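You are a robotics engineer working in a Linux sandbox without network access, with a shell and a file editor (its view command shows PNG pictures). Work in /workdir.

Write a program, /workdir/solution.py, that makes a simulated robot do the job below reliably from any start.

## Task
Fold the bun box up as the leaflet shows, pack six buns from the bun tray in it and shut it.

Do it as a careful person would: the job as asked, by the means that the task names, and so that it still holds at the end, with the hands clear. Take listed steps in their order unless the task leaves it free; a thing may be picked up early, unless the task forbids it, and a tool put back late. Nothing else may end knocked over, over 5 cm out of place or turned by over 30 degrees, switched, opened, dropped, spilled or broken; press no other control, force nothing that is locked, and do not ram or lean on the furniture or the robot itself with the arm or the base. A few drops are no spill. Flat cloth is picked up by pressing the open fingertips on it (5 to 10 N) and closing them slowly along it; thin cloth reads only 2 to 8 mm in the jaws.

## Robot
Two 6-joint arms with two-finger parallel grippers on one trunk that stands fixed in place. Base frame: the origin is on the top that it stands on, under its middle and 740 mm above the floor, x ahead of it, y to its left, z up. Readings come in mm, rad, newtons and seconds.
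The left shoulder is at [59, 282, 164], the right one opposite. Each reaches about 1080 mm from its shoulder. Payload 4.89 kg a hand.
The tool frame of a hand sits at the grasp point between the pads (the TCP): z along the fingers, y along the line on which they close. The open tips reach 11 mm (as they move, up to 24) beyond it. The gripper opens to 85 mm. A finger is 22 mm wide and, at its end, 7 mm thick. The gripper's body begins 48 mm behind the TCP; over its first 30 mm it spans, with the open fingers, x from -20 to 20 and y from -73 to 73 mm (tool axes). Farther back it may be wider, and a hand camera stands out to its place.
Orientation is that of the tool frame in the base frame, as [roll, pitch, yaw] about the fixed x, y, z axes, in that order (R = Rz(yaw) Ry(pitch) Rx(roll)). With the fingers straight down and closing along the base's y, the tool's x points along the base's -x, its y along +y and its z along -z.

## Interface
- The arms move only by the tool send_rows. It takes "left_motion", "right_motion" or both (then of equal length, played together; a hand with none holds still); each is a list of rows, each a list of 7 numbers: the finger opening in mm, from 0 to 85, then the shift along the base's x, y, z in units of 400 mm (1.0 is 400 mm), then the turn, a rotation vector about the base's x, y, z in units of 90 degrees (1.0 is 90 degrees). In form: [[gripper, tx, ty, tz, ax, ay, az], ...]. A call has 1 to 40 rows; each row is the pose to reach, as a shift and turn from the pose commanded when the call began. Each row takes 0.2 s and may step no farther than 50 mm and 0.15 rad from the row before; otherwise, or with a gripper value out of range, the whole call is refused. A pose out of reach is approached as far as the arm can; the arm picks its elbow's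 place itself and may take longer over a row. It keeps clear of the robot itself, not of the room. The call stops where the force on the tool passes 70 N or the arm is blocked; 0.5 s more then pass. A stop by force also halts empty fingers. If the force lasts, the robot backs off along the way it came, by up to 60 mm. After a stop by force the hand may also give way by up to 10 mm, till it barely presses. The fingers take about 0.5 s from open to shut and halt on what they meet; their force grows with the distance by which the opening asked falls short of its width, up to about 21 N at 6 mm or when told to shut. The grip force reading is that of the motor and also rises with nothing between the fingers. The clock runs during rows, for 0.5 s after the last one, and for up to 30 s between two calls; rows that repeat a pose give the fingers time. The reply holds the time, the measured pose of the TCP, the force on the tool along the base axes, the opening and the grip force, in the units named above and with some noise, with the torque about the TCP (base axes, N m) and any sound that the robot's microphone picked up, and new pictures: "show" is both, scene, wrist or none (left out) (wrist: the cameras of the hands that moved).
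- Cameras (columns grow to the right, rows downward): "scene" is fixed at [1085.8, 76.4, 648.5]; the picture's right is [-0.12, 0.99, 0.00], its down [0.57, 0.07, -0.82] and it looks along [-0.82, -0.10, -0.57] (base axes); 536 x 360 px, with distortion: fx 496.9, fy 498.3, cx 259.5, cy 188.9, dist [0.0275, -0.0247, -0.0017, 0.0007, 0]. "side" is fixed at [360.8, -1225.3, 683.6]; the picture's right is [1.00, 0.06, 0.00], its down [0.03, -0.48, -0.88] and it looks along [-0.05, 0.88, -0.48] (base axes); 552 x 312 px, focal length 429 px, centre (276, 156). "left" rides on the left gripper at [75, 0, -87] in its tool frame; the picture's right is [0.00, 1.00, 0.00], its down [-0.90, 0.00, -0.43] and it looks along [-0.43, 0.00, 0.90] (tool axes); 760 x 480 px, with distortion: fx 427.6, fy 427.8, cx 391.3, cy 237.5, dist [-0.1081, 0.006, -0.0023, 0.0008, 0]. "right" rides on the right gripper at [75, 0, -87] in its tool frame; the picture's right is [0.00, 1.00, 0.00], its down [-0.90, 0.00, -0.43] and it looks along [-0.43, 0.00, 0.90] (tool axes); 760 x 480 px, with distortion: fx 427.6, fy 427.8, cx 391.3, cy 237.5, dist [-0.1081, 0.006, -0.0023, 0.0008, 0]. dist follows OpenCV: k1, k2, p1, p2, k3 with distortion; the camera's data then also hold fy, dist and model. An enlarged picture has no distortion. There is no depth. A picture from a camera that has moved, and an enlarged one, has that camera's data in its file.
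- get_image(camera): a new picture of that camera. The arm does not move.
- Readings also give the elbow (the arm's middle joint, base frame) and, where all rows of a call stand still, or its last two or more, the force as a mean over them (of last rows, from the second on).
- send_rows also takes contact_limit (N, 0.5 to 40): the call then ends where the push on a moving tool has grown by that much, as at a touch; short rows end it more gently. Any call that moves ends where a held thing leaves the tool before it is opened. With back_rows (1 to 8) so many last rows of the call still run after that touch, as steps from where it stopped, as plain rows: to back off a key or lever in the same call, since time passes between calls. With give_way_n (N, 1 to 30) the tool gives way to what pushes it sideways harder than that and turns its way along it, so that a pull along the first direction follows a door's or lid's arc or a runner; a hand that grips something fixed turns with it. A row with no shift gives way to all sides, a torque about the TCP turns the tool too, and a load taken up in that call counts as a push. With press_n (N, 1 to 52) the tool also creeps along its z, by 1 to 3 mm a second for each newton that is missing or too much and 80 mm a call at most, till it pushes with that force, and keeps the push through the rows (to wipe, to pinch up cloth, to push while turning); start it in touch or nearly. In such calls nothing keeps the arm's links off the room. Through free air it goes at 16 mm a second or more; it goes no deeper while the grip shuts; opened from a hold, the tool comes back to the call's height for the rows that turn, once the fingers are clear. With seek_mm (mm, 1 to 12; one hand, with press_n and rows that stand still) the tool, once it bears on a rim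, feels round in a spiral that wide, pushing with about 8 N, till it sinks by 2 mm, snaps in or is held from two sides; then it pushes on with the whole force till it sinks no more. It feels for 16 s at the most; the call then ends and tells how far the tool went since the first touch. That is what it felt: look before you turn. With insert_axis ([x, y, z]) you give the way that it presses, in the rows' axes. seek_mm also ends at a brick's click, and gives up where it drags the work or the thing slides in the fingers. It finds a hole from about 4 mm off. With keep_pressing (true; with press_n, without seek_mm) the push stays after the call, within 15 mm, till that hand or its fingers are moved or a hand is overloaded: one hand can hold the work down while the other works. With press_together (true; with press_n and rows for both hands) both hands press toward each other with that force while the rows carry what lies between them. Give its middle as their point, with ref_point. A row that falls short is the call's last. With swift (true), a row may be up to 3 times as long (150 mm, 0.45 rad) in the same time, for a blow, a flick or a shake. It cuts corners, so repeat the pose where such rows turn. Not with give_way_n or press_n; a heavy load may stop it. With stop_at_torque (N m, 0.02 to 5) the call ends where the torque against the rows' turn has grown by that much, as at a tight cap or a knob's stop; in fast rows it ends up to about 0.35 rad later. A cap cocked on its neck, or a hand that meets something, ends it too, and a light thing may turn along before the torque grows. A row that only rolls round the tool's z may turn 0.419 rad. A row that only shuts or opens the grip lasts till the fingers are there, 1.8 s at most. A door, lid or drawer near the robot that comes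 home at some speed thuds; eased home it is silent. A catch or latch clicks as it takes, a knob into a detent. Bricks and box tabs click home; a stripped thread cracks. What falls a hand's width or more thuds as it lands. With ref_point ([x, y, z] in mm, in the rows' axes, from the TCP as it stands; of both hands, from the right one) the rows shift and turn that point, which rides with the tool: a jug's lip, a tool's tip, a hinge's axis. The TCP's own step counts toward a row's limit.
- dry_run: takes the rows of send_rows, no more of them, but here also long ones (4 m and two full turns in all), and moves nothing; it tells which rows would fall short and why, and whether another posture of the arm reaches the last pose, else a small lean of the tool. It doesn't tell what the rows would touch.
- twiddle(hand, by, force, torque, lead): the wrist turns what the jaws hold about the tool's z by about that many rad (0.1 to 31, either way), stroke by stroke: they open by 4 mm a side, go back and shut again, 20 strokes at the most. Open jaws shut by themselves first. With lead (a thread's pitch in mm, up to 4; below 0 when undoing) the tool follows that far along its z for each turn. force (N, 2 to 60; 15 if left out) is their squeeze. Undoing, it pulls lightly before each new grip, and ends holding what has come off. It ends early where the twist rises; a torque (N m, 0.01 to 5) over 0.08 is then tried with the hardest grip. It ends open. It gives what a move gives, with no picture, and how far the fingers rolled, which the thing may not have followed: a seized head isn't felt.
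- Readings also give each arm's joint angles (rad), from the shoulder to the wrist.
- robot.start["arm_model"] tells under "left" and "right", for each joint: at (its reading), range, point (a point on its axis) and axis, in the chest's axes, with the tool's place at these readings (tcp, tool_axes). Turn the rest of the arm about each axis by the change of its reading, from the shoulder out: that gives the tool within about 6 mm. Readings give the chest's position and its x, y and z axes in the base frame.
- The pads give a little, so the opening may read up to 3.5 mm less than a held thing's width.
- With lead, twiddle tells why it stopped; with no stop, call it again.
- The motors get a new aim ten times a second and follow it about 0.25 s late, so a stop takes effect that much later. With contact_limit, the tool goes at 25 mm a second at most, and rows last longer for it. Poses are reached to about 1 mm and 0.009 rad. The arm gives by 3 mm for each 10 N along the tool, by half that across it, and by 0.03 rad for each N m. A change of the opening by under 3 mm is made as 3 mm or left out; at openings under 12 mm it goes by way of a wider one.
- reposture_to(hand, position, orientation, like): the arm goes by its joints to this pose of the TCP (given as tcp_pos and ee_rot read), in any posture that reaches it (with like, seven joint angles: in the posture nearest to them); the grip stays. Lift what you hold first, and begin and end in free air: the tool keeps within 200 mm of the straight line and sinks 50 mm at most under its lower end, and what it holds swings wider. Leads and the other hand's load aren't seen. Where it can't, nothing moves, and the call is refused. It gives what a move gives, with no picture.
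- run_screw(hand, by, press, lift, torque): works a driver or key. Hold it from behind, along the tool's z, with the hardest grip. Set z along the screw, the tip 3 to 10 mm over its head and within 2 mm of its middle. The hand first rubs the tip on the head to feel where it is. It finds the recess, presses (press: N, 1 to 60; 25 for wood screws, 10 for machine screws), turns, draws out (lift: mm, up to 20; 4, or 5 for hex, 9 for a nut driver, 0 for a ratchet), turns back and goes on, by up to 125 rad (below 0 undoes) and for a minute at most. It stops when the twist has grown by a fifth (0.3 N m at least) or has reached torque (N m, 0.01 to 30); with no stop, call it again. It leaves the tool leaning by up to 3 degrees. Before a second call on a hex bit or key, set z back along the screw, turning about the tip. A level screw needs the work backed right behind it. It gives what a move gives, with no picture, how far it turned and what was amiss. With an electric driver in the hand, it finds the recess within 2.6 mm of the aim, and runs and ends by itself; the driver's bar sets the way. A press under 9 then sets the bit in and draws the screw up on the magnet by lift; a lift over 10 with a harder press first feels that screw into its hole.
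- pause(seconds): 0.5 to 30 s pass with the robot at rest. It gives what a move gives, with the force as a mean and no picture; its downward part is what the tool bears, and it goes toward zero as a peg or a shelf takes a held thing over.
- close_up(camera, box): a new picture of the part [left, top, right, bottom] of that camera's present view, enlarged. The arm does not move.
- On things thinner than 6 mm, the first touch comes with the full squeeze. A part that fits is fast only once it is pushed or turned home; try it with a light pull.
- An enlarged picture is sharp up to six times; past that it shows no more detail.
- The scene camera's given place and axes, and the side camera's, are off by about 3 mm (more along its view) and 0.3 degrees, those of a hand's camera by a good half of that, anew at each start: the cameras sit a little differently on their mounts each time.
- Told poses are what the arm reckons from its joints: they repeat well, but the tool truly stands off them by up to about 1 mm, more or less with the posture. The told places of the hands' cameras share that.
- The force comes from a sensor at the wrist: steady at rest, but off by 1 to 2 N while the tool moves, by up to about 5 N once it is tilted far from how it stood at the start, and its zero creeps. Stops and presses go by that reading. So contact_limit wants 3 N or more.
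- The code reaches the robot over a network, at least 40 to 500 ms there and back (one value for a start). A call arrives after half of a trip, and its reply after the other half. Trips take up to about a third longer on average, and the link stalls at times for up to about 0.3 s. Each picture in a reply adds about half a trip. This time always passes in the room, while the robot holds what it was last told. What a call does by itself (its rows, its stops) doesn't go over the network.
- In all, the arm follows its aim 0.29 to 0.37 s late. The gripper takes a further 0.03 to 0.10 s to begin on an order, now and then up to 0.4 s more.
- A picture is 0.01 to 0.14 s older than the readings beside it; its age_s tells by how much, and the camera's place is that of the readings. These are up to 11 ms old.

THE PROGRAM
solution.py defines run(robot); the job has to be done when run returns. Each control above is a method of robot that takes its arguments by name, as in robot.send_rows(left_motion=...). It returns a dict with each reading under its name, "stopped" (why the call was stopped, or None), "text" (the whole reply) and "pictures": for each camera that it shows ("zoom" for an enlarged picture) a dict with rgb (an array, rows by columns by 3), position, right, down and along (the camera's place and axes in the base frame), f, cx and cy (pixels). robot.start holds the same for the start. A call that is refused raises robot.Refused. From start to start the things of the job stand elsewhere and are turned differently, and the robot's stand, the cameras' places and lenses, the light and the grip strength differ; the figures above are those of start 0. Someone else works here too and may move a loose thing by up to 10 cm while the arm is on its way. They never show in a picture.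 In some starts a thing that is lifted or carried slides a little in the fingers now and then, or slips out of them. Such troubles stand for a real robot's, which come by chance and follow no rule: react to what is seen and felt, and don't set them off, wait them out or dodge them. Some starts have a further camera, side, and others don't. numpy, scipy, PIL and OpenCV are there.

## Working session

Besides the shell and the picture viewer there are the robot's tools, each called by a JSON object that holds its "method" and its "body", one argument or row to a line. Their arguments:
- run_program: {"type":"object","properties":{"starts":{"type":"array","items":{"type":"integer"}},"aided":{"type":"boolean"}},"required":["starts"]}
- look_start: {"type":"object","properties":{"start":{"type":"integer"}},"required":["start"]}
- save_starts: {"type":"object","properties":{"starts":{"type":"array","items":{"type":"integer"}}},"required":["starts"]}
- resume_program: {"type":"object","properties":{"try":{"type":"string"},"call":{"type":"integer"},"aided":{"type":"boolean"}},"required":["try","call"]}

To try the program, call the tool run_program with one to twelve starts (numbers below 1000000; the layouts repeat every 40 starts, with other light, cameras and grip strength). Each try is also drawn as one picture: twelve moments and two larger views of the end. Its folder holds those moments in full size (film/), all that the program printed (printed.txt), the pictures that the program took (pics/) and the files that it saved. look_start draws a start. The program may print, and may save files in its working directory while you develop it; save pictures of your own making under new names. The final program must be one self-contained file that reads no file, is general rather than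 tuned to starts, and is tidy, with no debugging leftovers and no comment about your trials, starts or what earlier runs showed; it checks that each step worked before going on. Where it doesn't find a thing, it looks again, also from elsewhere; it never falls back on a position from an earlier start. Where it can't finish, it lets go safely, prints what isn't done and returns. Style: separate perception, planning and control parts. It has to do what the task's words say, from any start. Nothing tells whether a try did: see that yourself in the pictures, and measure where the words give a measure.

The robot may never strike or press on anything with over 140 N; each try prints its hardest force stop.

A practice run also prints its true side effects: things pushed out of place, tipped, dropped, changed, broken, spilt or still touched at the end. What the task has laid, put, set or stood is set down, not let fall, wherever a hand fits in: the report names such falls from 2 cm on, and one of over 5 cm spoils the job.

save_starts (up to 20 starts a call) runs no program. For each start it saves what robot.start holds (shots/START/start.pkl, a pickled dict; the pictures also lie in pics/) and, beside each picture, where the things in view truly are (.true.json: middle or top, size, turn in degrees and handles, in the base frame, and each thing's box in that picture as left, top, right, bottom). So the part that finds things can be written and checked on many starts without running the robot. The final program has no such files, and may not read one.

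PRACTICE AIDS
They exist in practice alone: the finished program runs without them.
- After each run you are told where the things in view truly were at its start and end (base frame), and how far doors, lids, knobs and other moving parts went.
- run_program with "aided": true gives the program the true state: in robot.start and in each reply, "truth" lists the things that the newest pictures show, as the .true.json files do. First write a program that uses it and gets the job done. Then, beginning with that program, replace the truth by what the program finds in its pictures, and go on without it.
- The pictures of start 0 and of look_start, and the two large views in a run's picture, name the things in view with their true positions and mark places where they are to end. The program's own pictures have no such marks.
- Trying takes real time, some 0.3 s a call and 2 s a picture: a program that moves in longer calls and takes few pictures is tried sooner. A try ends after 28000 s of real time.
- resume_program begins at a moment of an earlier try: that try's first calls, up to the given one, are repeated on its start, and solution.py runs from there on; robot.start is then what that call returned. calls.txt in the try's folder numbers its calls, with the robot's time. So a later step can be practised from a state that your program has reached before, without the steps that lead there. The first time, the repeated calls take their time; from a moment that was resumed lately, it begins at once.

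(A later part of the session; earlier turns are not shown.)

{"method": "run_program", "body": {
  "starts": [521,523,525,527,529,533,536,537,542,549,551,555],
  "aided": false
}}

```text
start 521: the program ran to its end; ended at 1308 s after 660 calls; force stops 0; side effects: none; picture: runs/069_start521/film.png
truly, at the start (base frame, mm): bun box middle [35.0, -210.0, 2.0], turned 32.0 degrees; bun middle [234.0, 199.0, 18.0], turned -121.0 degrees; bun box inside top [34.0, -208.0, 3.0], turned 32.0 degrees; bun middle [225.0, -2.0, 18.0], turned 38.0 degrees; bun middle [269.0, 77.0, 18.0], turned 172.0 degrees; bun middle [146.0, 42.0, 18.0], turned -29.0 degrees; bun middle [312.0, 156.0, 18.0], turned -54.0 degrees; bun middle [190.0, 121.0, 18.0], turned 105.0 degrees; spelt name plate middle [682.0, 583.0, 28.0], turned 45.0 degrees; wheat name plate middle [644.0, 622.0, 28.0], turned 45.0 degrees
truly, at the end (base frame, mm): bun box middle [-232.0, -246.0, 2.0], turned -55.0 degrees; bun middle [-237.0, -182.0, 17.0], turned -67.0 degrees; bun box inside top [-230.0, -245.0, 3.0], turned -55.0 degrees; bun middle [-171.0, -275.0, 17.0], turned 0.0 degrees; bun middle [-204.0, -229.0, 17.0], turned 7.0 degrees; bun middle [-286.0, -215.0, 17.0], turned 132.0 degrees; bun middle [-218.0, -310.0, 17.0], turned 169.0 degrees; bun middle [-253.0, -261.0, 17.0], turned -124.0 degrees
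truly, parts that move: bun box right front ear turns from 90 (shut) to 0 (open) degrees: -0 at the start, -65.1 to 144.5 on the way, 89.6 at the end; bun box left back ear turns from 90 (shut) to 0 (open) degrees: 0 at the start, -67.7 to 145 on the way, 89.5 at the end; bun box left side turns from 90 (shut) to 0 (open) degrees: 0 at the start, 0 to 157.5 on the way, 90.1 at the end; bun box left lid wing turns from 90 (shut) to 0 (open) degrees: 0 at the start, 0 to 155.4 on the way, 92.6 at the end; bun box back wall turns from 90 (shut) to 0 (open) degrees: -0 at the start, -0.7 to 90.5 on the way, 87.6 at the end; bun box left front ear turns from 90 (shut) to 0 (open) degrees: -0 at the start, -73.9 to 144.5 on the way, 89.6 at the end; bun box lid turns from 90 (shut) to 0 (open) degrees: 0 at the start, -0.1 to 93.7 on the way, 93.7 at the end; bun box front wall turns from 90 (shut) to 0 (open) degrees: -0 at the start, -0 to 90.3 on the way, 89.4 at the end

start 523: the program ran to its end; ended at 1178 s after 618 calls; force stops 0; side effects: none; picture: runs/069_start523/film.png
truly, at the start (base frame, mm): bun box middle [81.0, -184.0, 2.0], turned 24.0 degrees; bun middle [475.0, 178.0, 18.0], turned 156.0 degrees; bun box inside top [81.0, -182.0, 3.0], turned 24.0 degrees; bun middle [393.0, 215.0, 18.0], turned -137.0 degrees; bun middle [438.0, 96.0, 18.0], turned -70.0 degrees; bun middle [356.0, 133.0, 18.0], turned -3.0 degrees; bun middle [400.0, 14.0, 18.0], turned 64.0 degrees; bun middle [318.0, 52.0, 18.0], turned 131.0 degrees; bun tray middle [397.0, 115.0, 6.0], turned 156.0 degrees; spelt name plate middle [718.0, 619.0, 28.0], turned 45.0 degrees
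truly, at the end (base frame, mm): bun box middle [219.0, -110.0, 2.0], turned -140.0 degrees; bun middle [283.0, -97.0, 17.0], turned -70.0 degrees; bun box inside top [221.0, -111.0, 3.0], turned -140.0 degrees; bun middle [196.0, -171.0, 17.0], turned 59.0 degrees; bun middle [240.0, -133.0, 17.0], turned -21.0 degrees; bun middle [244.0, -50.0, 17.0], turned -77.0 degrees; bun middle [155.0, -126.0, 17.0], turned -141.0 degrees; bun middle [201.0, -88.0, 17.0], turned 152.0 degrees; bun tray middle [397.0, 115.0, 6.0], turned 156.0 degrees; bun box left back ear middle [319.0, -119.0, 27.0], turned to 89.4 degrees (shut 90.0, open 0.0); bun box left lid wing middle [294.0, -53.0, 32.0], turned to 91.3 degrees (shut 90.0, open 0.0); bun box left side middle [295.0, -46.0, 27.0], turned to 89.7 degrees (shut 90.0, open 0.0); bun box back wall middle [268.0, -168.0, 27.0], turned to 87.6 degrees (shut 90.0, open 0.0)
truly, parts that move: bun box right front ear turns from 90 (shut) to 0 (open) degrees: -0 at the start, -68.1 to 144.9 on the way, 89.6 at the end; bun box right side turns from 90 (shut) to 0 (open) degrees: 0 at the start, 0 to 157.6 on the way, 90.3 at the end; bun box back wall turns from 90 (shut) to 0 (open) degrees: -0 at the start, -0.6 to 90.5 on the way, 87.6 at the end; bun box left side turns from 90 (shut) to 0 (open) degrees: 0 at the start, 0 to 157.5 on the way, 89.7 at the end; bun box front wall turns from 90 (shut) to 0 (open) degrees: -0 at the start, -0 to 90.5 on the way, 89.4 at the end; bun box left back ear turns from 90 (shut) to 0 (open) degrees: 0 at the start, -67.5 to 146.6 on the way, 89.4 at the end; bun box right back ear turns from 90 (shut) to 0 (open) degrees: 0 at the start, -68 to 143.7 on the way, 89.5 at the end;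 bun box wall top turns from 90 (shut) to 0 (open) degrees: -0 at the start, -0 to 97 on the way, 87.8 at the end
Trying again: the right wing has not stayed.

start 525: the program ran to its end; ended at 1280 s after 658 calls; force stops 0; side effects: none; picture: runs/069_start525/film.png
truly, at the start (base frame, mm): bun box middle [143.0, -253.0, 2.0], turned 41.0 degrees; bun middle [267.0, 19.0, 18.0], turned -15.0 degrees; bun box inside top [142.0, -252.0, 3.0], turned 41.0 degrees; bun middle [315.0, 193.0, 18.0], turned -107.0 degrees; bun middle [402.0, 169.0, 18.0], turned -40.0 degrees; bun middle [291.0, 106.0, 18.0], turned 119.0 degrees; bun middle [354.0, -5.0, 18.0], turned 52.0 degrees; bun middle [378.0, 82.0, 18.0], turned -174.0 degrees; spelt name plate middle [682.0, 583.0, 28.0], turned 45.0 degrees; wheat name plate middle [644.0, 622.0, 28.0], turned 45.0 degrees; bun box right front ear middle [302.0, -248.0, 2.0], turned to -0.0 degrees (shut 90.0, open 0.0)
truly, at the end (base frame, mm): bun box middle [118.0, -179.0, 2.0], turned -95.0 degrees; bun middle [157.0, -126.0, 17.0], turned -19.0 degrees; bun box inside top [120.0, -179.0, 3.0], turned -95.0 degrees; bun middle [147.0, -238.0, 17.0], turned 159.0 degrees; bun middle [152.0, -182.0, 17.0], turned 54.0 degrees; bun middle [97.0, -119.0, 17.0], turned 148.0 degrees; bun middle [87.0, -234.0, 17.0], turned -173.0 degrees; bun middle [91.0, -178.0, 17.0], turned -92.0 degrees
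truly, parts that move: bun box right front ear turns from 90 (shut) to 0 (open) degrees: -0 at the start, -64.8 to 145.6 on the way, 89.6 at the end; bun box inner wall turns from 90 (shut) to 0 (open) degrees: -0 at the start, -0 to 109.4 on the way, 90.7 at the end; bun box right side turns from 90 (shut) to 0 (open) degrees: 0 at the start, 0 to 156.6 on the way, 90.1 at the end; bun box wall top turns from 90 (shut) to 0 (open) degrees: -0 at the start, -0 to 97.3 on the way, 88.5 at the end; bun box front wall turns from 90 (shut) to 0 (open) degrees: -0 at the start, -0 to 90.4 on the way, 89.4 at the end; bun box left lid wing turns from 90 (shut) to 0 (open) degrees: 0 at the start, 0 to 155.3 on the way, 92.6 at the end; bun box left back ear turns from 90 (shut) to 0 (open) degrees: 0 at the start, -67.1 to 145.4 on the way, 89.5 at the end; bun box lid turns from 90 (shut) to 0 (open) degrees: -0 at the start, -0.1 to 93.7 on the way, 93.7 at the end
Trying again: the jaws did not get the bun.
Trying again: the left hand: stopped in row 4 (left hand): the held thing left the tool; the commanded pose is now the measured one.

start 527: the program ran to its end; ended at 1309 s after 606 calls; force stops 0; side effects: none; picture: runs/069_start527/film.png
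truly, at the start (base frame, mm): bun box middle [225.0, -55.0, 2.0], turned 27.0 degrees; bun middle [529.0, 257.0, 18.0], turned 172.0 degrees; bun box inside top [224.0, -53.0, 3.0], turned 27.0 degrees; bun middle [516.0, 168.0, 18.0], turned -54.0 degrees; bun middle [440.0, 270.0, 18.0], turned -121.0 degrees; bun middle [503.0, 79.0, 18.0], turned 80.0 degrees; bun middle [427.0, 181.0, 18.0], turned 13.0 degrees; bun middle [414.0, 92.0, 18.0], turned 147.0 degrees; bun box right front ear middle [381.0, -87.0, 2.0], turned to -0.0 degrees (shut 90.0, open 0.0); bun tray middle [472.0, 175.0, 6.0], turned 172.0 degrees; bun box right side middle [335.0, 2.0, 2.0], turned to 0.0 degrees (shut 90.0, open 0.0); bun box right back ear middle [290.0, 90.0, 2.0], turned to 0.0 degrees (shut 90.0, open 0.0); rye starter jar middle [767.0, 781.0, 49.0], turned 45.0 degrees; bun box wall top middle [284.0, -169.0, 2.0], turned to -0.0 degrees (shut 90.0, open 0.0); bun box inner wall middle [297.0, -195.0, 2.0], turned to -0.0 degrees (shut 90.0, open 0.0); bun box front wall middle [270.0, -144.0, 2.0], turned to -0.0 degrees (shut 90.0, open 0.0)
truly, at the end (base frame, mm): bun box middle [321.0, -85.0, 2.0], turned 82.0 degrees; bun middle [282.0, -137.0, 17.0], turned 171.0 degrees; bun box inside top [319.0, -85.0, 3.0], turned 82.0 degrees; bun middle [298.0, -23.0, 17.0], turned 43.0 degrees; bun middle [289.0, -81.0, 17.0], turned 165.0 degrees; bun middle [338.0, -149.0, 17.0], turned -92.0 degrees; bun middle [356.0, -31.0, 17.0], turned 156.0 degrees; bun middle [346.0, -89.0, 17.0], turned 135.0 degrees; bun box wall top middle [391.0, -95.0, 53.0], turned to 87.8 degrees (shut 90.0, open 0.0); bun box right front ear middle [401.0, -26.0, 27.0], turned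 to 89.6 degrees (shut 90.0, open 0.0); bun box front wall middle [395.0, -95.0, 27.0], turned to 89.4 degrees (shut 90.0, open 0.0); bun box inner wall middle [388.0, -95.0, 28.0], turned to 91.3 degrees (shut 90.0, open 0.0); bun box lid flap middle [383.0, -94.0, 29.0], turned to 86.5 degrees (shut 90.0, open 0.0); bun box lid middle [314.0, -84.0, 52.0], turned to 93.2 degrees (shut 90.0, open 0.0); bun box right lid wing middle [330.0, 8.0, 32.0], turned to 92.2 degrees (shut 90.0, open 0.0); bun box right side middle [335.0, 13.0, 27.0], turned to 89.9 degrees (shut 90.0, open 0.0)
truly, parts that move: bun box right front ear turns from 90 (shut) to 0 (open) degrees: -0 at the start, -68.3 to 143.4 on the way, 89.6 at the end; bun box right side turns from 90 (shut) to 0 (open) degrees: 0 at the start, 0 to 157.7 on the way, 89.9 at the end; bun box right back ear turns from 90 (shut) to 0 (open) degrees: 0 at the start, -68.3 to 145.7 on the way, 89.5 at the end; bun box wall top turns from 90 (shut) to 0 (open) degrees: -0 at the start, -0 to 97.2 on the way, 87.8 at the end; bun box inner wall turns from 90 (shut) to 0 (open) degrees: -0 at the start, -0 to 108.5 on the way, 91.3 at the end; bun box front wall turns from 90 (shut) to 0 (open) degrees: -0 at the start, -0 to 90.5 on the way, 89.4 at the end; bun box back wall turns from 90 (shut) to 0 (open) degrees: -0 at the start, -0.5 to 90.5 on the way, 87.6 at the end; bun box left front ear turns from 90 (shut) to 0 (open) degrees: -0 at the start, -67.9 to 145.1 on the way, 89.6 at the end
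Trying again: the jaws did not get the bun.

start 529: the program ran to its end; ended at 1284 s after 657 calls; force stops 0; side effects: none; picture: runs/069_start529/film.png
truly, at the start (base frame, mm): bun box middle [84.0, -156.0, 2.0], turned 51.0 degrees; bun middle [474.0, 163.0, 18.0], turned -47.0 degrees; bun box inside top [82.0, -155.0, 3.0], turned 51.0 degrees; bun middle [406.0, -4.0, 18.0], turned 45.0 degrees; bun middle [357.0, 114.0, 18.0], turned 112.0 degrees; bun middle [391.0, 197.0, 18.0], turned -114.0 degrees; bun middle [323.0, 30.0, 18.0], turned -22.0 degrees; bun middle [440.0, 80.0, 18.0], turned 179.0 degrees; bun tray middle [399.0, 97.0, 6.0], turned -22.0 degrees; bun box right front ear middle [239.0, -121.0, 2.0], turned to -0.0 degrees (shut 90.0, open 0.0)
truly, at the end (base frame, mm): bun box middle [-262.0, -246.0, 2.0], turned -60.0 degrees; bun middle [-263.0, -181.0, 17.0], turned -35.0 degrees; bun box inside top [-260.0, -245.0, 3.0], turned -60.0 degrees; bun middle [-205.0, -278.0, 17.0], turned 31.0 degrees; bun middle [-235.0, -229.0, 17.0], turned 65.0 degrees; bun middle [-314.0, -210.0, 17.0], turned 150.0 degrees; bun middle [-257.0, -308.0, 17.0], turned -159.0 degrees; bun middle [-285.0, -260.0, 17.0], turned -107.0 degrees; bun tray middle [399.0, 97.0, 6.0], turned -22.0 degrees
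truly, parts that move: bun box right front ear turns from 90 (shut) to 0 (open) degrees: -0 at the start, -68.5 to 144.7 on the way, 89.6 at the end; bun box inner wall turns from 90 (shut) to 0 (open) degrees: -0 at the start, -0 to 108.7 on the way, 97.7 at the end; bun box wall top turns from 90 (shut) to 0 (open) degrees: -0 at the start, -0 to 97.1 on the way, 81.4 at the end; bun box right side turns from 90 (shut) to 0 (open) degrees: 0 at the start, 0 to 157.8 on the way, 90.1 at the end; bun box front wall turns from 90 (shut) to 0 (open) degrees: -0 at the start, -0.1 to 90.4 on the way, 89.5 at the end; bun box left front ear turns from 90 (shut) to 0 (open) degrees: -0 at the start, -65 to 146.8 on the way, 89.6 at the end; bun box right back ear turns from 90 (shut) to 0 (open) degrees: 0 at the start, -68.5 to 146.6 on the way, 89.5 at the end; bun box back wall turns from 90 (shut) to 0 (open) degrees: -0 at the start, -0.7 to 90.5 on the way, 87.6 at the end

start 533: the program ran to its end; ended at 1365 s after 576 calls; force stops 0; side effects: none; picture: runs/069_start533/film.png
truly, at the start (base frame, mm): bun box middle [89.0, -204.0, 2.0], turned 61.0 degrees; bun middle [387.0, 114.0, 18.0], turned -48.0 degrees; bun box inside top [87.0, -203.0, 3.0], turned 61.0 degrees; bun middle [335.0, -2.0, 18.0], turned 19.0 degrees; bun middle [419.0, 30.0, 18.0], turned -115.0 degrees; bun middle [503.0, 61.0, 18.0], turned 111.0 degrees; bun middle [303.0, 82.0, 18.0], turned 86.0 degrees; bun middle [471.0, 146.0, 18.0], turned 178.0 degrees; bun tray middle [403.0, 72.0, 6.0], turned 111.0 degrees
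truly, at the end (base frame, mm): bun box middle [-288.0, -262.0, 2.0], turned -59.0 degrees; bun middle [-289.0, -196.0, 17.0], turned 3.0 degrees; bun box inside top [-286.0, -261.0, 3.0], turned -59.0 degrees; bun middle [-230.0, -295.0, 17.0], turned 10.0 degrees; bun middle [-259.0, -246.0, 17.0], turned 171.0 degrees; bun middle [-338.0, -226.0, 17.0], turned -121.0 degrees; bun middle [-278.0, -325.0, 17.0], turned 52.0 degrees; bun middle [-309.0, -275.0, 17.0], turned 104.0 degrees; bun tray middle [403.0, 72.0, 6.0], turned 111.0 degrees
truly, parts that move: bun box inner wall turns from 90 (shut) to 0 (open) degrees: -0 at the start, -0 to 108.3 on the way, 93.7 at the end; bun box wall top turns from 90 (shut) to 0 (open) degrees: -0 at the start, -0 to 97.3 on the way, 85.5 at the end; bun box right front ear turns from 90 (shut) to 0 (open) degrees: -0 at the start, -68.1 to 145.2 on the way, 89.6 at the end; bun box front wall turns from 90 (shut) to 0 (open) degrees: -0 at the start, -0 to 90.5 on the way, 89.5 at the end; bun box lid flap turns from 90 (shut) to 0 (open) degrees: 0 at the start, 0 to 107.5 on the way, 86.6 at the end; bun box lid turns from 90 (shut) to 0 (open) degrees: 0 at the start, 0 to 93.1 on the way, 93.1 at the end; bun box left lid wing turns from 90 (shut) to 0 (open) degrees: 0 at the start, 0 to 154.3 on the way, 92 at the end; bun box right lid wing turns from 90 (shut) to 0 (open) degrees: 0 at the start, 0 to 154.5 on the way, 92 at the end

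start 536: the program ran to its end; ended at 1194 s after 657 calls; force stops 0; side effects: none; picture: runs/069_start536/film.png
truly, at the start (base frame, mm): bun box middle [18.0, -211.0, 2.0], turned 33.0 degrees; bun middle [253.0, -13.0, 18.0], turned 46.0 degrees; bun box inside top [17.0, -210.0, 3.0], turned 33.0 degrees; bun middle [374.0, 121.0, 18.0], turned 138.0 degrees; bun middle [307.0, 181.0, 18.0], turned -155.0 degrees; bun middle [314.0, 54.0, 18.0], turned -88.0 degrees; bun middle [187.0, 48.0, 18.0], turned 113.0 degrees; bun middle [247.0, 114.0, 18.0], turned -21.0 degrees
truly, at the end (base frame, mm): bun box middle [-245.0, -241.0, 2.0], turned -57.0 degrees; bun middle [-243.0, -173.0, 17.0], turned -180.0 degrees; bun box inside top [-243.0, -240.0, 3.0], turned -57.0 degrees; bun middle [-182.0, -267.0, 17.0], turned 3.0 degrees; bun middle [-212.0, -220.0, 17.0], turned -109.0 degrees; bun middle [-294.0, -206.0, 17.0], turned -147.0 degrees; bun middle [-232.0, -300.0, 17.0], turned 122.0 degrees; bun middle [-262.0, -254.0, 17.0], turned 65.0 degrees
truly, parts that move: bun box right front ear turns from 90 (shut) to 0 (open) degrees: -0 at the start, -68.1 to 146.1 on the way, 89.6 at the end; bun box back wall turns from 90 (shut) to 0 (open) degrees: -0 at the start, -0.3 to 90.5 on the way, 87.6 at the end; bun box left lid wing turns from 90 (shut) to 0 (open) degrees: 0 at the start, 0 to 154.3 on the way, 91.7 at the end; bun box left back ear turns from 90 (shut) to 0 (open) degrees: 0 at the start, -67.7 to 148.8 on the way, 89.4 at the end; bun box lid turns from 90 (shut) to 0 (open) degrees: 0 at the start, -0.1 to 92.9 on the way, 92.9 at the end; bun box lid flap turns from 90 (shut) to 0 (open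) degrees: 0 at the start, 0 to 111.8 on the way, 86.8 at the end; bun box left side turns from 90 (shut) to 0 (open) degrees: 0 at the start, 0 to 157.5 on the way, 89.7 at the end; bun box right lid wing turns from 90 (shut) to 0 (open) degrees: 0 at the start, 0 to 155.2 on the way, 92.1 at the end

start 537: the program ran to its end; ended at 998 s after 466 calls; force stops 0; side effects: none; picture: runs/069_start537/film.png
truly, at the start (base frame, mm): bun box middle [204.0, -125.0, 2.0], turned 73.0 degrees; bun middle [116.0, 170.0, 18.0], turned 92.0 degrees; bun box inside top [202.0, -125.0, 3.0], turned 73.0 degrees; bun middle [61.0, 284.0, 18.0], turned -109.0 degrees; bun middle [201.0, 140.0, 18.0], turned -134.0 degrees; bun middle [31.0, 199.0, 18.0], turned -42.0 degrees; bun middle [231.0, 225.0, 18.0], turned 159.0 degrees; bun middle [146.0, 255.0, 18.0], turned 25.0 degrees; bun box right front ear middle [335.0, -35.0, 2.0], turned to -0.0 degrees (shut 90.0, open 0.0); spelt name plate middle [120.0, 845.0, 28.0], turned 90.0 degrees; bun box right side middle [240.0, -6.0, 2.0], turned to 0.0 degrees (shut 90.0, open 0.0); bun box inner wall middle [354.0, -171.0, 2.0], turned to -0.0 degrees (shut 90.0, open 0.0); bun box wall top middle [327.0, -162.0, 2.0], turned to -0.0 degrees (shut 90.0, open 0.0); bun box front wall middle [300.0, -154.0, 2.0], turned to -0.0 degrees (shut 90.0, open 0.0); rye name plate middle [120.0, 945.0, 28.0], turned 90.0 degrees; wheat name plate middle [65.0, 845.0, 28.0], turned 90.0 degrees
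truly, at the end (base frame, mm): bun box middle [322.0, -78.0, 2.0], turned 93.0 degrees; bun middle [293.0, -136.0, 17.0], turned -10.0 degrees; bun box inside top [320.0, -78.0, 3.0], turned 93.0 degrees; bun middle [287.0, -19.0, 17.0], turned 121.0 degrees; bun middle [290.0, -79.0, 17.0], turned 82.0 degrees; bun middle [353.0, -132.0, 17.0], turned 42.0 degrees; bun middle [345.0, -19.0, 17.0], turned -116.0 degrees; bun middle [349.0, -77.0, 17.0], turned -167.0 degrees; bun box wall top middle [393.0, -74.0, 53.0], turned to 85.3 degrees (shut 90.0, open 0.0); bun box right front ear middle [389.0, -4.0, 27.0], turned to 89.6 degrees (shut 90.0, open 0.0); bun box front wall middle [396.0, -74.0, 27.0], turned to 89.5 degrees (shut 90.0, open 0.0); bun box lid flap middle [384.0, -74.0, 30.0], turned to 86.8 degrees (shut 90.0, open 0.0); bun box inner wall middle [389.0, -74.0, 28.0], turned to 93.9 degrees (shut 90.0, open 0.0); bun box right lid wing middle [313.0, 16.0, 33.0], turned to 92.5 degrees (shut 90.0, open 0.0); bun box right side middle [317.0, 21.0, 27.0], turned to 90.0 degrees (shut 90.0, open 0.0); bun box lid middle [315.0, -78.0, 52.0], turned to 92.9 degrees (shut 90.0, open 0.0)
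truly, parts that move: bun box right front ear turns from 90 (shut) to 0 (open) degrees: -0 at the start, -68.3 to 143.9 on the way, 89.6 at the end; bun box right side turns from 90 (shut) to 0 (open) degrees: 0 at the start, 0 to 157.7 on the way, 90 at the end; bun box inner wall turns from 90 (shut) to 0 (open) degrees: -0 at the start, -0 to 108.8 on the way, 93.9 at the end; bun box wall top turns from 90 (shut) to 0 (open) degrees: -0 at the start, -0 to 97.2 on the way, 85.3 at the end; bun box front wall turns from 90 (shut) to 0 (open) degrees: -0 at the start, -0.1 to 90.5 on the way, 89.5 at the end; bun box right back ear turns from 90 (shut) to 0 (open) degrees: 0 at the start, -68.3 to 145.3 on the way, 89.5 at the end; bun box back wall turns from 90 (shut) to 0 (open) degrees: -0 at the start, -0.6 to 90.5 on the way, 87.6 at the end; bun box left front ear turns from 90 (shut) to 0 (open) degrees: -0 at the start, -67.9 to 141.1 on the way, 89.6 at the end

start 542: the program ran to its end; ended at 997 s after 442 calls; force stops 0; side effects: none; picture: runs/069_start542/film.png
truly, at the start (base frame, mm): bun box middle [311.0, 159.0, 2.0], turned 121.0 degrees; bun middle [361.0, 640.0, 18.0], turned 2.0 degrees; bun box inside top [310.0, 158.0, 3.0], turned 121.0 degrees; bun middle [444.0, 480.0, 18.0], turned 94.0 degrees; bun middle [281.0, 599.0, 18.0], turned -65.0 degrees; bun middle [402.0, 560.0, 18.0], turned -132.0 degrees; bun middle [364.0, 439.0, 18.0], turned 27.0 degrees; bun middle [323.0, 519.0, 18.0], turned 161.0 degrees; bun box left front ear middle [461.0, 103.0, 2.0], turned to -0.0 degrees (shut 90.0, open 0.0); bun tray middle [362.0, 539.0, 6.0], turned 27.0 degrees; bun box left side middle [375.0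, 52.0, 2.0], turned to 0.0 degrees (shut 90.0, open 0.0); bun box right front ear middle [333.0, 317.0, 2.0], turned to -0.0 degrees (shut 90.0, open 0.0); bun box front wall middle [397.0, 210.0, 2.0], turned to -0.0 degrees (shut 90.0, open 0.0); bun box wall top middle [422.0, 225.0, 2.0], turned to -0.0 degrees (shut 90.0, open 0.0); bun box inner wall middle [446.0, 239.0, 2.0], turned to -0.0 degrees (shut 90.0, open 0.0); bun box left back ear middle [289.0, 1.0, 2.0], turned to 0.0 degrees (shut 90.0, open 0.0)
truly, at the end (base frame, mm): bun box middle [409.0, 117.0, 2.0], turned 115.0 degrees; bun middle [405.0, 51.0, 17.0], turned -66.0 degrees; bun box inside top [408.0, 117.0, 3.0], turned 115.0 degrees; bun middle [354.0, 158.0, 17.0], turned 31.0 degrees; bun middle [378.0, 106.0, 17.0], turned 88.0 degrees; bun middle [458.0, 78.0, 17.0], turned 147.0 degrees; bun middle [407.0, 183.0, 17.0], turned -156.0 degrees; bun middle [433.0, 130.0, 17.0], turned -78.0 degrees; bun box wall top middle [474.0, 148.0, 53.0], turned to 82.0 degrees (shut 90.0, open 0.0); bun box lid middle [403.0, 114.0, 53.0], turned to 92.3 degrees (shut 90.0, open 0.0); bun box left lid wing middle [445.0, 31.0, 33.0], turned to 92.8 degrees (shut 90.0, open 0.0); bun box left front ear middle [503.0, 84.0, 27.0], turned to 89.6 degrees (shut 90.0, open 0.0); bun box left side middle [451.0, 28.0, 27.0], turned to 89.9 degrees (shut 90.0, open 0.0); bun box lid flap middle [466.0, 144.0, 32.0], turned to 87.3 degrees (shut 90.0, open 0.0); bun box inner wall middle [470.0, 146.0, 28.0], turned to 97.2 degrees (shut 90.0, open 0.0); bun box front wall middle [477.0, 149.0, 27.0], turned to 89.5 degrees (shut 90.0, open 0.0)
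truly, parts that move: bun box left front ear turns from 90 (shut) to 0 (open) degrees: -0 at the start, -68.2 to 142.6 on the way, 89.6 at the end; bun box left side turns from 90 (shut) to 0 (open) degrees: 0 at the start, 0 to 157.6 on the way, 89.9 at the end; bun box right front ear turns from 90 (shut) to 0 (open) degrees: -0 at the start, -68.1 to 147.1 on the way, 89.6 at the end; bun box front wall turns from 90 (shut) to 0 (open) degrees: -0 at the start, -0 to 90.5 on the way, 89.5 at the end; bun box wall top turns from 90 (shut) to 0 (open) degrees: -0 at the start, -0 to 96.9 on the way, 82 at the end; bun box inner wall turns from 90 (shut) to 0 (open) degrees: -0 at the start, -0 to 109 on the way, 97.2 at the end; bun box left back ear turns from 90 (shut) to 0 (open) degrees: 0 at the start, -68.1 to 146 on the way, 89.5 at the end; bun box right side turns from 90 (shut) to 0 (open) degrees: 0 at the start, 0 to 157.6 on the way, 89.9 at the end

start 549: the program ran to its end; ended at 937 s after 471 calls; force stops 0; side effects: none; picture: runs/069_start549/film.png
truly, at the start (base frame, mm): bun box middle [272.0, -176.0, 2.0], turned 124.0 degrees; bun middle [230.0, 147.0, 18.0], turned 165.0 degrees; bun box inside top [271.0, -177.0, 3.0], turned 124.0 degrees; bun middle [319.0, 162.0, 18.0], turned 98.0 degrees; bun middle [214.0, 236.0, 18.0], turned 31.0 degrees; bun middle [199.0, 324.0, 18.0], turned -103.0 degrees; bun middle [303.0, 251.0, 18.0], turned -36.0 degrees; bun middle [288.0, 340.0, 18.0], turned -170.0 degrees; bun box inner wall middle [403.0, -89.0, 2.0], turned to -0.0 degrees (shut 90.0, open 0.0); bun box wall top middle [379.0, -104.0, 2.0], turned to -0.0 degrees (shut 90.0, open 0.0); bun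 box front wall middle [355.0, -120.0, 2.0], turned to -0.0 degrees (shut 90.0, open 0.0); bun box left front ear middle [425.0, -224.0, 2.0], turned to -0.0 degrees (shut 90.0, open 0.0); bun box right front ear middle [286.0, -17.0, 2.0], turned to -0.0 degrees (shut 90.0, open 0.0); bun box left side middle [342.0, -279.0, 2.0], turned to 0.0 degrees (shut 90.0, open 0.0); bun box right side middle [203.0, -72.0, 2.0], turned to 0.0 degrees (shut 90.0, open 0.0)
truly, at the end (base frame, mm): bun box middle [422.0, -23.0, 2.0], turned 104.0 degrees; bun middle [406.0, -86.0, 17.0], turned -159.0 degrees; bun box inside top [420.0, -24.0, 3.0], turned 104.0 degrees; bun middle [379.0, 27.0, 17.0], turned 149.0 degrees; bun middle [392.0, -30.0, 17.0], turned -50.0 degrees; bun middle [466.0, -73.0, 17.0], turned 44.0 degrees; bun middle [438.0, 41.0, 17.0], turned 172.0 degrees; bun middle [451.0, -16.0, 17.0], turned -149.0 degrees; bun box wall top middle [491.0, -6.0, 53.0], turned to 86.2 degrees (shut 90.0, open 0.0); bun box left front ear middle [508.0, -74.0, 27.0], turned to 89.6 degrees (shut 90.0, open 0.0); bun box front wall middle [494.0, -5.0, 27.0], turned to 89.4 degrees (shut 90.0, open 0.0); bun box inner wall middle [487.0, -7.0, 28.0], turned to 93.0 degrees (shut 90.0, open 0.0); bun box lid flap middle [483.0, -8.0, 29.0], turned to 86.3 degrees (shut 90.0, open 0.0); bun box lid middle [415.0, -25.0, 51.0], turned to 93.5 degrees (shut 90.0, open 0.0); bun box left lid wing middle [440.0, -115.0, 32.0], turned to 92.6 degrees (shut 90.0, open 0.0); bun box left side middle [446.0, -119.0, 27.0], turned to 90.1 degrees (shut 90.0, open 0.0)
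truly, parts that move: bun box inner wall turns from 90 (shut) to 0 (open) degrees: -0 at the start, -0 to 108.6 on the way, 93 at the end; bun box wall top turns from 90 (shut) to 0 (open) degrees: -0 at the start, -0 to 97.5 on the way, 86.2 at the end; bun box front wall turns from 90 (shut) to 0 (open) degrees: -0 at the start, -0.1 to 90.5 on the way, 89.4 at the end; bun box left front ear turns from 90 (shut) to 0 (open) degrees: -0 at the start, -68.7 to 144.3 on the way, 89.6 at the end; bun box right front ear turns from 90 (shut) to 0 (open) degrees: -0 at the start, -67 to 143.9 on the way, 89.6 at the end; bun box left side turns from 90 (shut) to 0 (open) degrees: 0 at the start, 0 to 157.8 on the way, 90.1 at the end; bun box right side turns from 90 (shut) to 0 (open) degrees: 0 at the start, 0 to 157.3 on the way, 90.2 at the end; bun box back wall turns from 90 (shut) to 0 (open) degrees: -0 at the start, -0.3 to 90.5 on the way, 87.6 at the end

start 551: the program ran to its end; ended at 1219 s after 674 calls; force stops 0; side effects: none; picture: runs/069_start551/film.png
truly, at the start (base frame, mm): bun box middle [178.0, -215.0, 2.0], turned 44.0 degrees; bun middle [357.0, 11.0, 18.0], turned 74.0 degrees; bun box inside top [177.0, -214.0, 3.0], turned 44.0 degrees; bun middle [312.0, 207.0, 18.0], turned -127.0 degrees; bun middle [291.0, 120.0, 18.0], turned 7.0 degrees; bun middle [400.0, 186.0, 18.0], turned 166.0 degrees; bun middle [378.0, 98.0, 18.0], turned -60.0 degrees; bun middle [270.0, 32.0, 18.0], turned 141.0 degrees; bun box right front ear middle [337.0, -202.0, 2.0], turned to -0.0 degrees (shut 90.0, open 0.0); bun box right side middle [268.0, -129.0, 2.0], turned to 0.0 degrees (shut 90.0, open 0.0); spelt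 name plate middle [753.0, 583.0, 28.0], turned 45.0 degrees; bun box inner wall middle [286.0, -329.0, 2.0], turned to -0.0 degrees (shut 90.0, open 0.0); bun box wall top middle [267.0, -308.0, 2.0], turned to -0.0 degrees (shut 90.0, open 0.0); wheat name plate middle [714.0, 622.0, 28.0], turned 45.0 degrees; bun box front wall middle [247.0, -288.0, 2.0], turned to -0.0 degrees (shut 90.0, open 0.0); bun tray middle [335.0, 109.0, 6.0], turned 166.0 degrees
truly, at the end (base frame, mm): bun box middle [226.0, -164.0, 2.0], turned -106.0 degrees; bun middle [276.0, -122.0, 17.0], turned -121.0 degrees; bun box inside top [228.0, -165.0, 3.0], turned -106.0 degrees; bun middle [243.0, -231.0, 17.0], turned 126.0 degrees; bun middle [256.0, -173.0, 17.0], turned 46.0 degrees; bun middle [217.0, -102.0, 17.0], turned -9.0 degrees; bun middle [186.0, -210.0, 17.0], turned 165.0 degrees; bun middle [201.0, -156.0, 17.0], turned -159.0 degrees; bun box left back ear middle [313.0, -116.0, 27.0], turned to 89.5 degrees (shut 90.0, open 0.0); bun box back wall middle [299.0, -185.0, 27.0], turned to 87.5 degrees (shut 90.0, open 0.0); bun box right back ear middle [276.0, -251.0, 27.0], turned to 89.5 degrees (shut 90.0, open 0.0); bun box lid middle [233.0, -166.0, 52.0], turned to 92.9 degrees (shut 90.0, open 0.0); bun box left lid wing middle [255.0, -75.0, 33.0], turned to 92.5 degrees (shut 90.0, open 0.0); bun box left side middle [253.0, -69.0, 27.0], turned to 89.9 degrees (shut 90.0, open 0.0); bun box right lid wing middle [205.0, -256.0, 33.0], turned to 92.3 degrees (shut 90.0, open 0.0); bun tray middle [335.0, 109.0, 6.0], turned 166.0 degrees
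truly, parts that move: bun box right front ear turns from 90 (shut) to 0 (open) degrees: -0 at the start, -68.8 to 145.7 on the way, 89.6 at the end; bun box right side turns from 90 (shut) to 0 (open) degrees: 0 at the start, 0 to 157.8 on the way, 90 at the end; bun box inner wall turns from 90 (shut) to 0 (open) degrees: -0 at the start, -0 to 109.3 on the way, 93.4 at the end; bun box wall top turns from 90 (shut) to 0 (open) degrees: -0 at the start, -0 to 97.1 on the way, 85.8 at the end; bun box front wall turns from 90 (shut) to 0 (open) degrees: -0 at the start, -0 to 90.5 on the way, 89.5 at the end; bun box right back ear turns from 90 (shut) to 0 (open) degrees: 0 at the start, -68.7 to 146.7 on the way, 89.5 at the end; bun box back wall turns from 90 (shut) to 0 (open) degrees: -0 at the start, -0.6 to 90.5 on the way, 87.5 at the end; bun box lid turns from 90 (shut) to 0 (open) degrees: -0 at the start, -0.2 to 92.9 on the way, 92.9 at the end
Trying again: a finger came down on something.
Trying again: the right hand: stopped in row 5 (right hand): the held thing left the tool; the commanded pose is now the measured one.

start 555: the program ran to its end; ended at 1017 s after 465 calls; force stops 0; side effects: none; picture: runs/069_start555/film.png
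truly, at the start (base frame, mm): bun box middle [206.0, -168.0, 2.0], turned 119.0 degrees; bun middle [202.0, 285.0, 18.0], turned -79.0 degrees; bun box inside top [205.0, -169.0, 3.0], turned 119.0 degrees; bun middle [243.0, 110.0, 18.0], turned 13.0 degrees; bun middle [310.0, 218.0, 18.0], turned -146.0 degrees; bun middle [289.0, 306.0, 18.0], turned -12.0 degrees; bun middle [222.0, 198.0, 18.0], turned 147.0 degrees; bun middle [330.0, 131.0, 18.0], turned 80.0 degrees; bun box inner wall middle [344.0, -92.0, 2.0], turned to -0.0 degrees (shut 90.0, open 0.0); bun box right front ear middle [233.0, -11.0, 2.0], turned to -0.0 degrees (shut 90.0, open 0.0); bun box wall top middle [319.0, -106.0, 2.0], turned to -0.0 degrees (shut 90.0, open 0.0); bun box front wall middle [294.0, -120.0, 2.0], turned to -0.0 degrees (shut 90.0, open 0.0); bun tray middle [266.0, 208.0, 6.0], turned 13.0 degrees; bun box right side middle [146.0, -59.0, 2.0], turned to 0.0 degrees (shut 90.0, open 0.0); bun box left front ear middle [354.0, -229.0, 2.0], turned to -0.0 degrees (shut 90.0, open 0.0)
truly, at the end (base frame, mm): bun box middle [329.0, -93.0, 2.0], turned 88.0 degrees; bun middle [297.0, -150.0, 17.0], turned 170.0 degrees; bun box inside top [328.0, -93.0, 3.0], turned 88.0 degrees; bun middle [300.0, -34.0, 17.0], turned -2.0 degrees; bun middle [299.0, -92.0, 17.0], turned -178.0 degrees; bun middle [357.0, -151.0, 17.0], turned 100.0 degrees; bun middle [359.0, -35.0, 17.0], turned -73.0 degrees; bun middle [358.0, -92.0, 17.0], turned -50.0 degrees; bun box right lid wing middle [328.0, 1.0, 33.0], turned to 91.8 degrees (shut 90.0, open 0.0); bun box right side middle [332.0, 6.0, 27.0], turned to 89.9 degrees (shut 90.0, open 0.0); bun box right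 front ear middle [402.0, -25.0, 27.0], turned to 89.6 degrees (shut 90.0, open 0.0); bun box wall top middle [400.0, -95.0, 53.0], turned to 85.3 degrees (shut 90.0, open 0.0); bun box lid middle [322.0, -93.0, 52.0], turned to 92.6 degrees (shut 90.0, open 0.0); bun box lid flap middle [392.0, -95.0, 31.0], turned to 87.1 degrees (shut 90.0, open 0.0); bun box inner wall middle [396.0, -95.0, 28.0], turned to 93.9 degrees (shut 90.0, open 0.0); bun box right back ear middle [260.0, -21.0, 27.0], turned to 89.5 degrees (shut 90.0, open 0.0)
truly, parts that move: bun box inner wall turns from 90 (shut) to 0 (open) degrees: -0 at the start, -0 to 108.6 on the way, 93.9 at the end; bun box right front ear turns from 90 (shut) to 0 (open) degrees: -0 at the start, -67.9 to 143.9 on the way, 89.6 at the end; bun box wall top turns from 90 (shut) to 0 (open) degrees: -0 at the start, -0 to 97.9 on the way, 85.3 at the end; bun box front wall turns from 90 (shut) to 0 (open) degrees: -0 at the start, -0.2 to 90.5 on the way, 89.5 at the end; bun box right side turns from 90 (shut) to 0 (open) degrees: 0 at the start, 0 to 157.6 on the way, 89.9 at the end; bun box left front ear turns from 90 (shut) to 0 (open) degrees: -0 at the start, -69 to 143.4 on the way, 89.6 at the end; bun box right back ear turns from 90 (shut) to 0 (open) degrees: 0 at the start, -67.8 to 143.1 on the way, 89.5 at the end; bun box right lid wing turns from 90 (shut) to 0 (open) degrees: 0 at the start, 0 to 154.2 on the way, 91.8 at the end
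```

```bash
cd /workdir && ls runs | grep 069 && ls runs/069_start523 runs/069_start529 && wc -l solution.py && grep -nE "open\(|pickle|np\.load|imread|truth|imwrite" solution.py; cat src/*.py | diff -q - solution.py; python3 -m py_compile solution.py && echo compiled
```

```text
069_start521
069_start523
069_start525
069_start527
069_start529
069_start533
069_start536
069_start537
069_start542
069_start549
069_start551
069_start555
runs/069_start523:
calls.txt
film
film.png
pics
printed.txt
solution.py

runs/069_start529:
calls.txt
film
film.png
pics
printed.txt
solution.py
2554 solution.py
compiled
```

View /workdir/runs/069_start523/film.png

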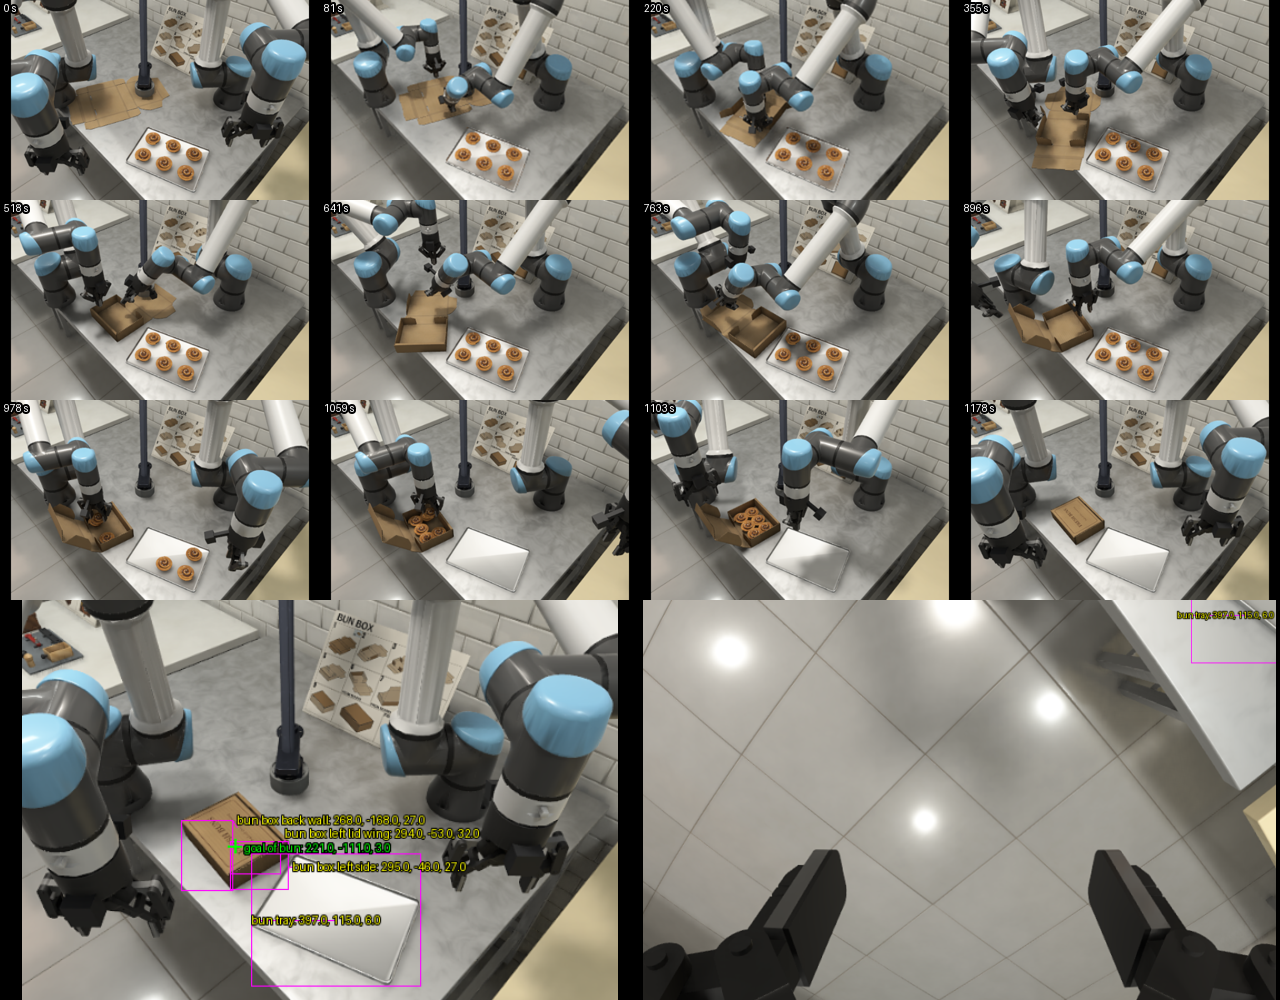

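View /workdir/runs/069_start529/film.png

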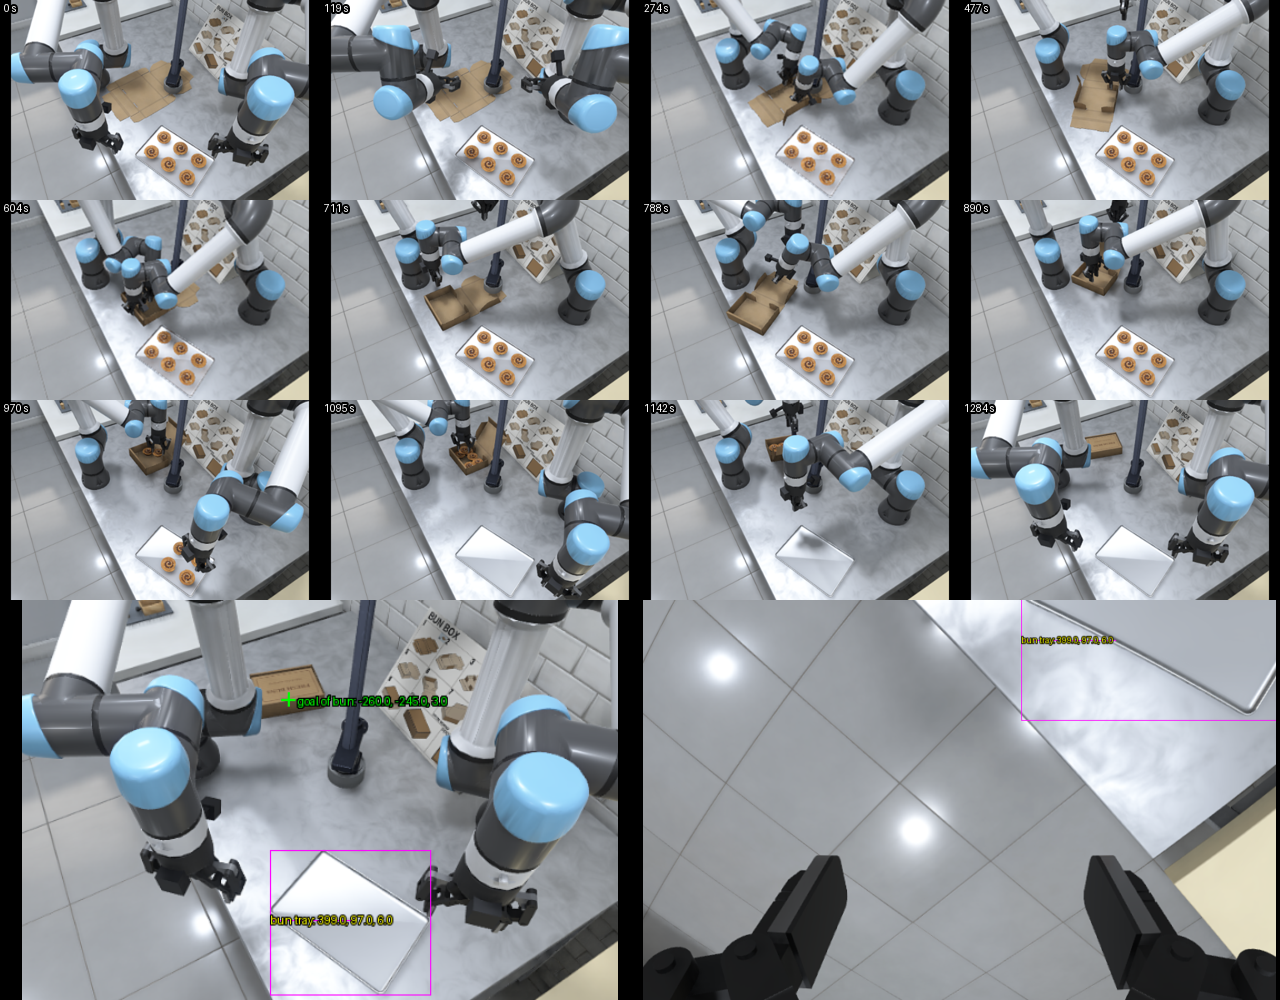

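```bash
cd /workdir && ls runs/069_start529/pics | tail -12; cat runs/069_start529/printed.txt; echo ----; cat runs/069_start523/printed.txt; echo ----; ls src tmp | head -80; wc -l src/*.py; find . -iname "*leaf*" | head -20
```

```text
676_right.json
676_right.png
679_left.json
679_left.png
680_right.json
680_right.png
683_left.json
683_left.png
684_right.json
684_right.png
685_scene.json
685_scene.png
----
Trying again: the right wing has not stayed.
----
src:
00_head.py
10_box.py
20_arm.py
30_view.py
32_room.py
40_room.py
42_ways.py
44_plan.py
46_route.py
50_arms.py
52_skills.py
60_job.py

tmp:
L.py
P.py
S.pkl
SV.py
a.png
a40.png
a57.png
a65.png
a77.png
all.sh
avg.npy
b.png
bg.py
bundata.pkl
bunviews.pkl
c1.py
c2.py
c3.py
c4.py
c5.py
c6.py
chk.py
d1.py
ed.py
ed1.py
ed2.py
ends0.py
ends1.py
ends2.py
ends3.py
f1.py
f2.py
f3.py
f4.py
f5.py
f6.py
f7.py
fb.pkl
ff.py
fit2.py
fit3.py
fit4.py
fitcol.py
fr.py
fr2.py
geo.py
hand.py
k1.py
k2.py
l1.py
l2.py
l25.py
l3.py
lay.py
lay0.png
lay1.png
lay2.py
ld.py
lf.py
lf.txt
lg1.py
lg2.py
lg3.py
lg4.py
lg5.py
    98 src/00_head.py
    69 src/10_box.py
   184 src/20_arm.py
   228 src/30_view.py
   182 src/32_room.py
   187 src/40_room.py
   335 src/42_ways.py
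   304 src/44_plan.py
   131 src/46_route.py
   157 src/50_arms.py
   191 src/52_skills.py
   488 src/60_job.py
  2554 total
```

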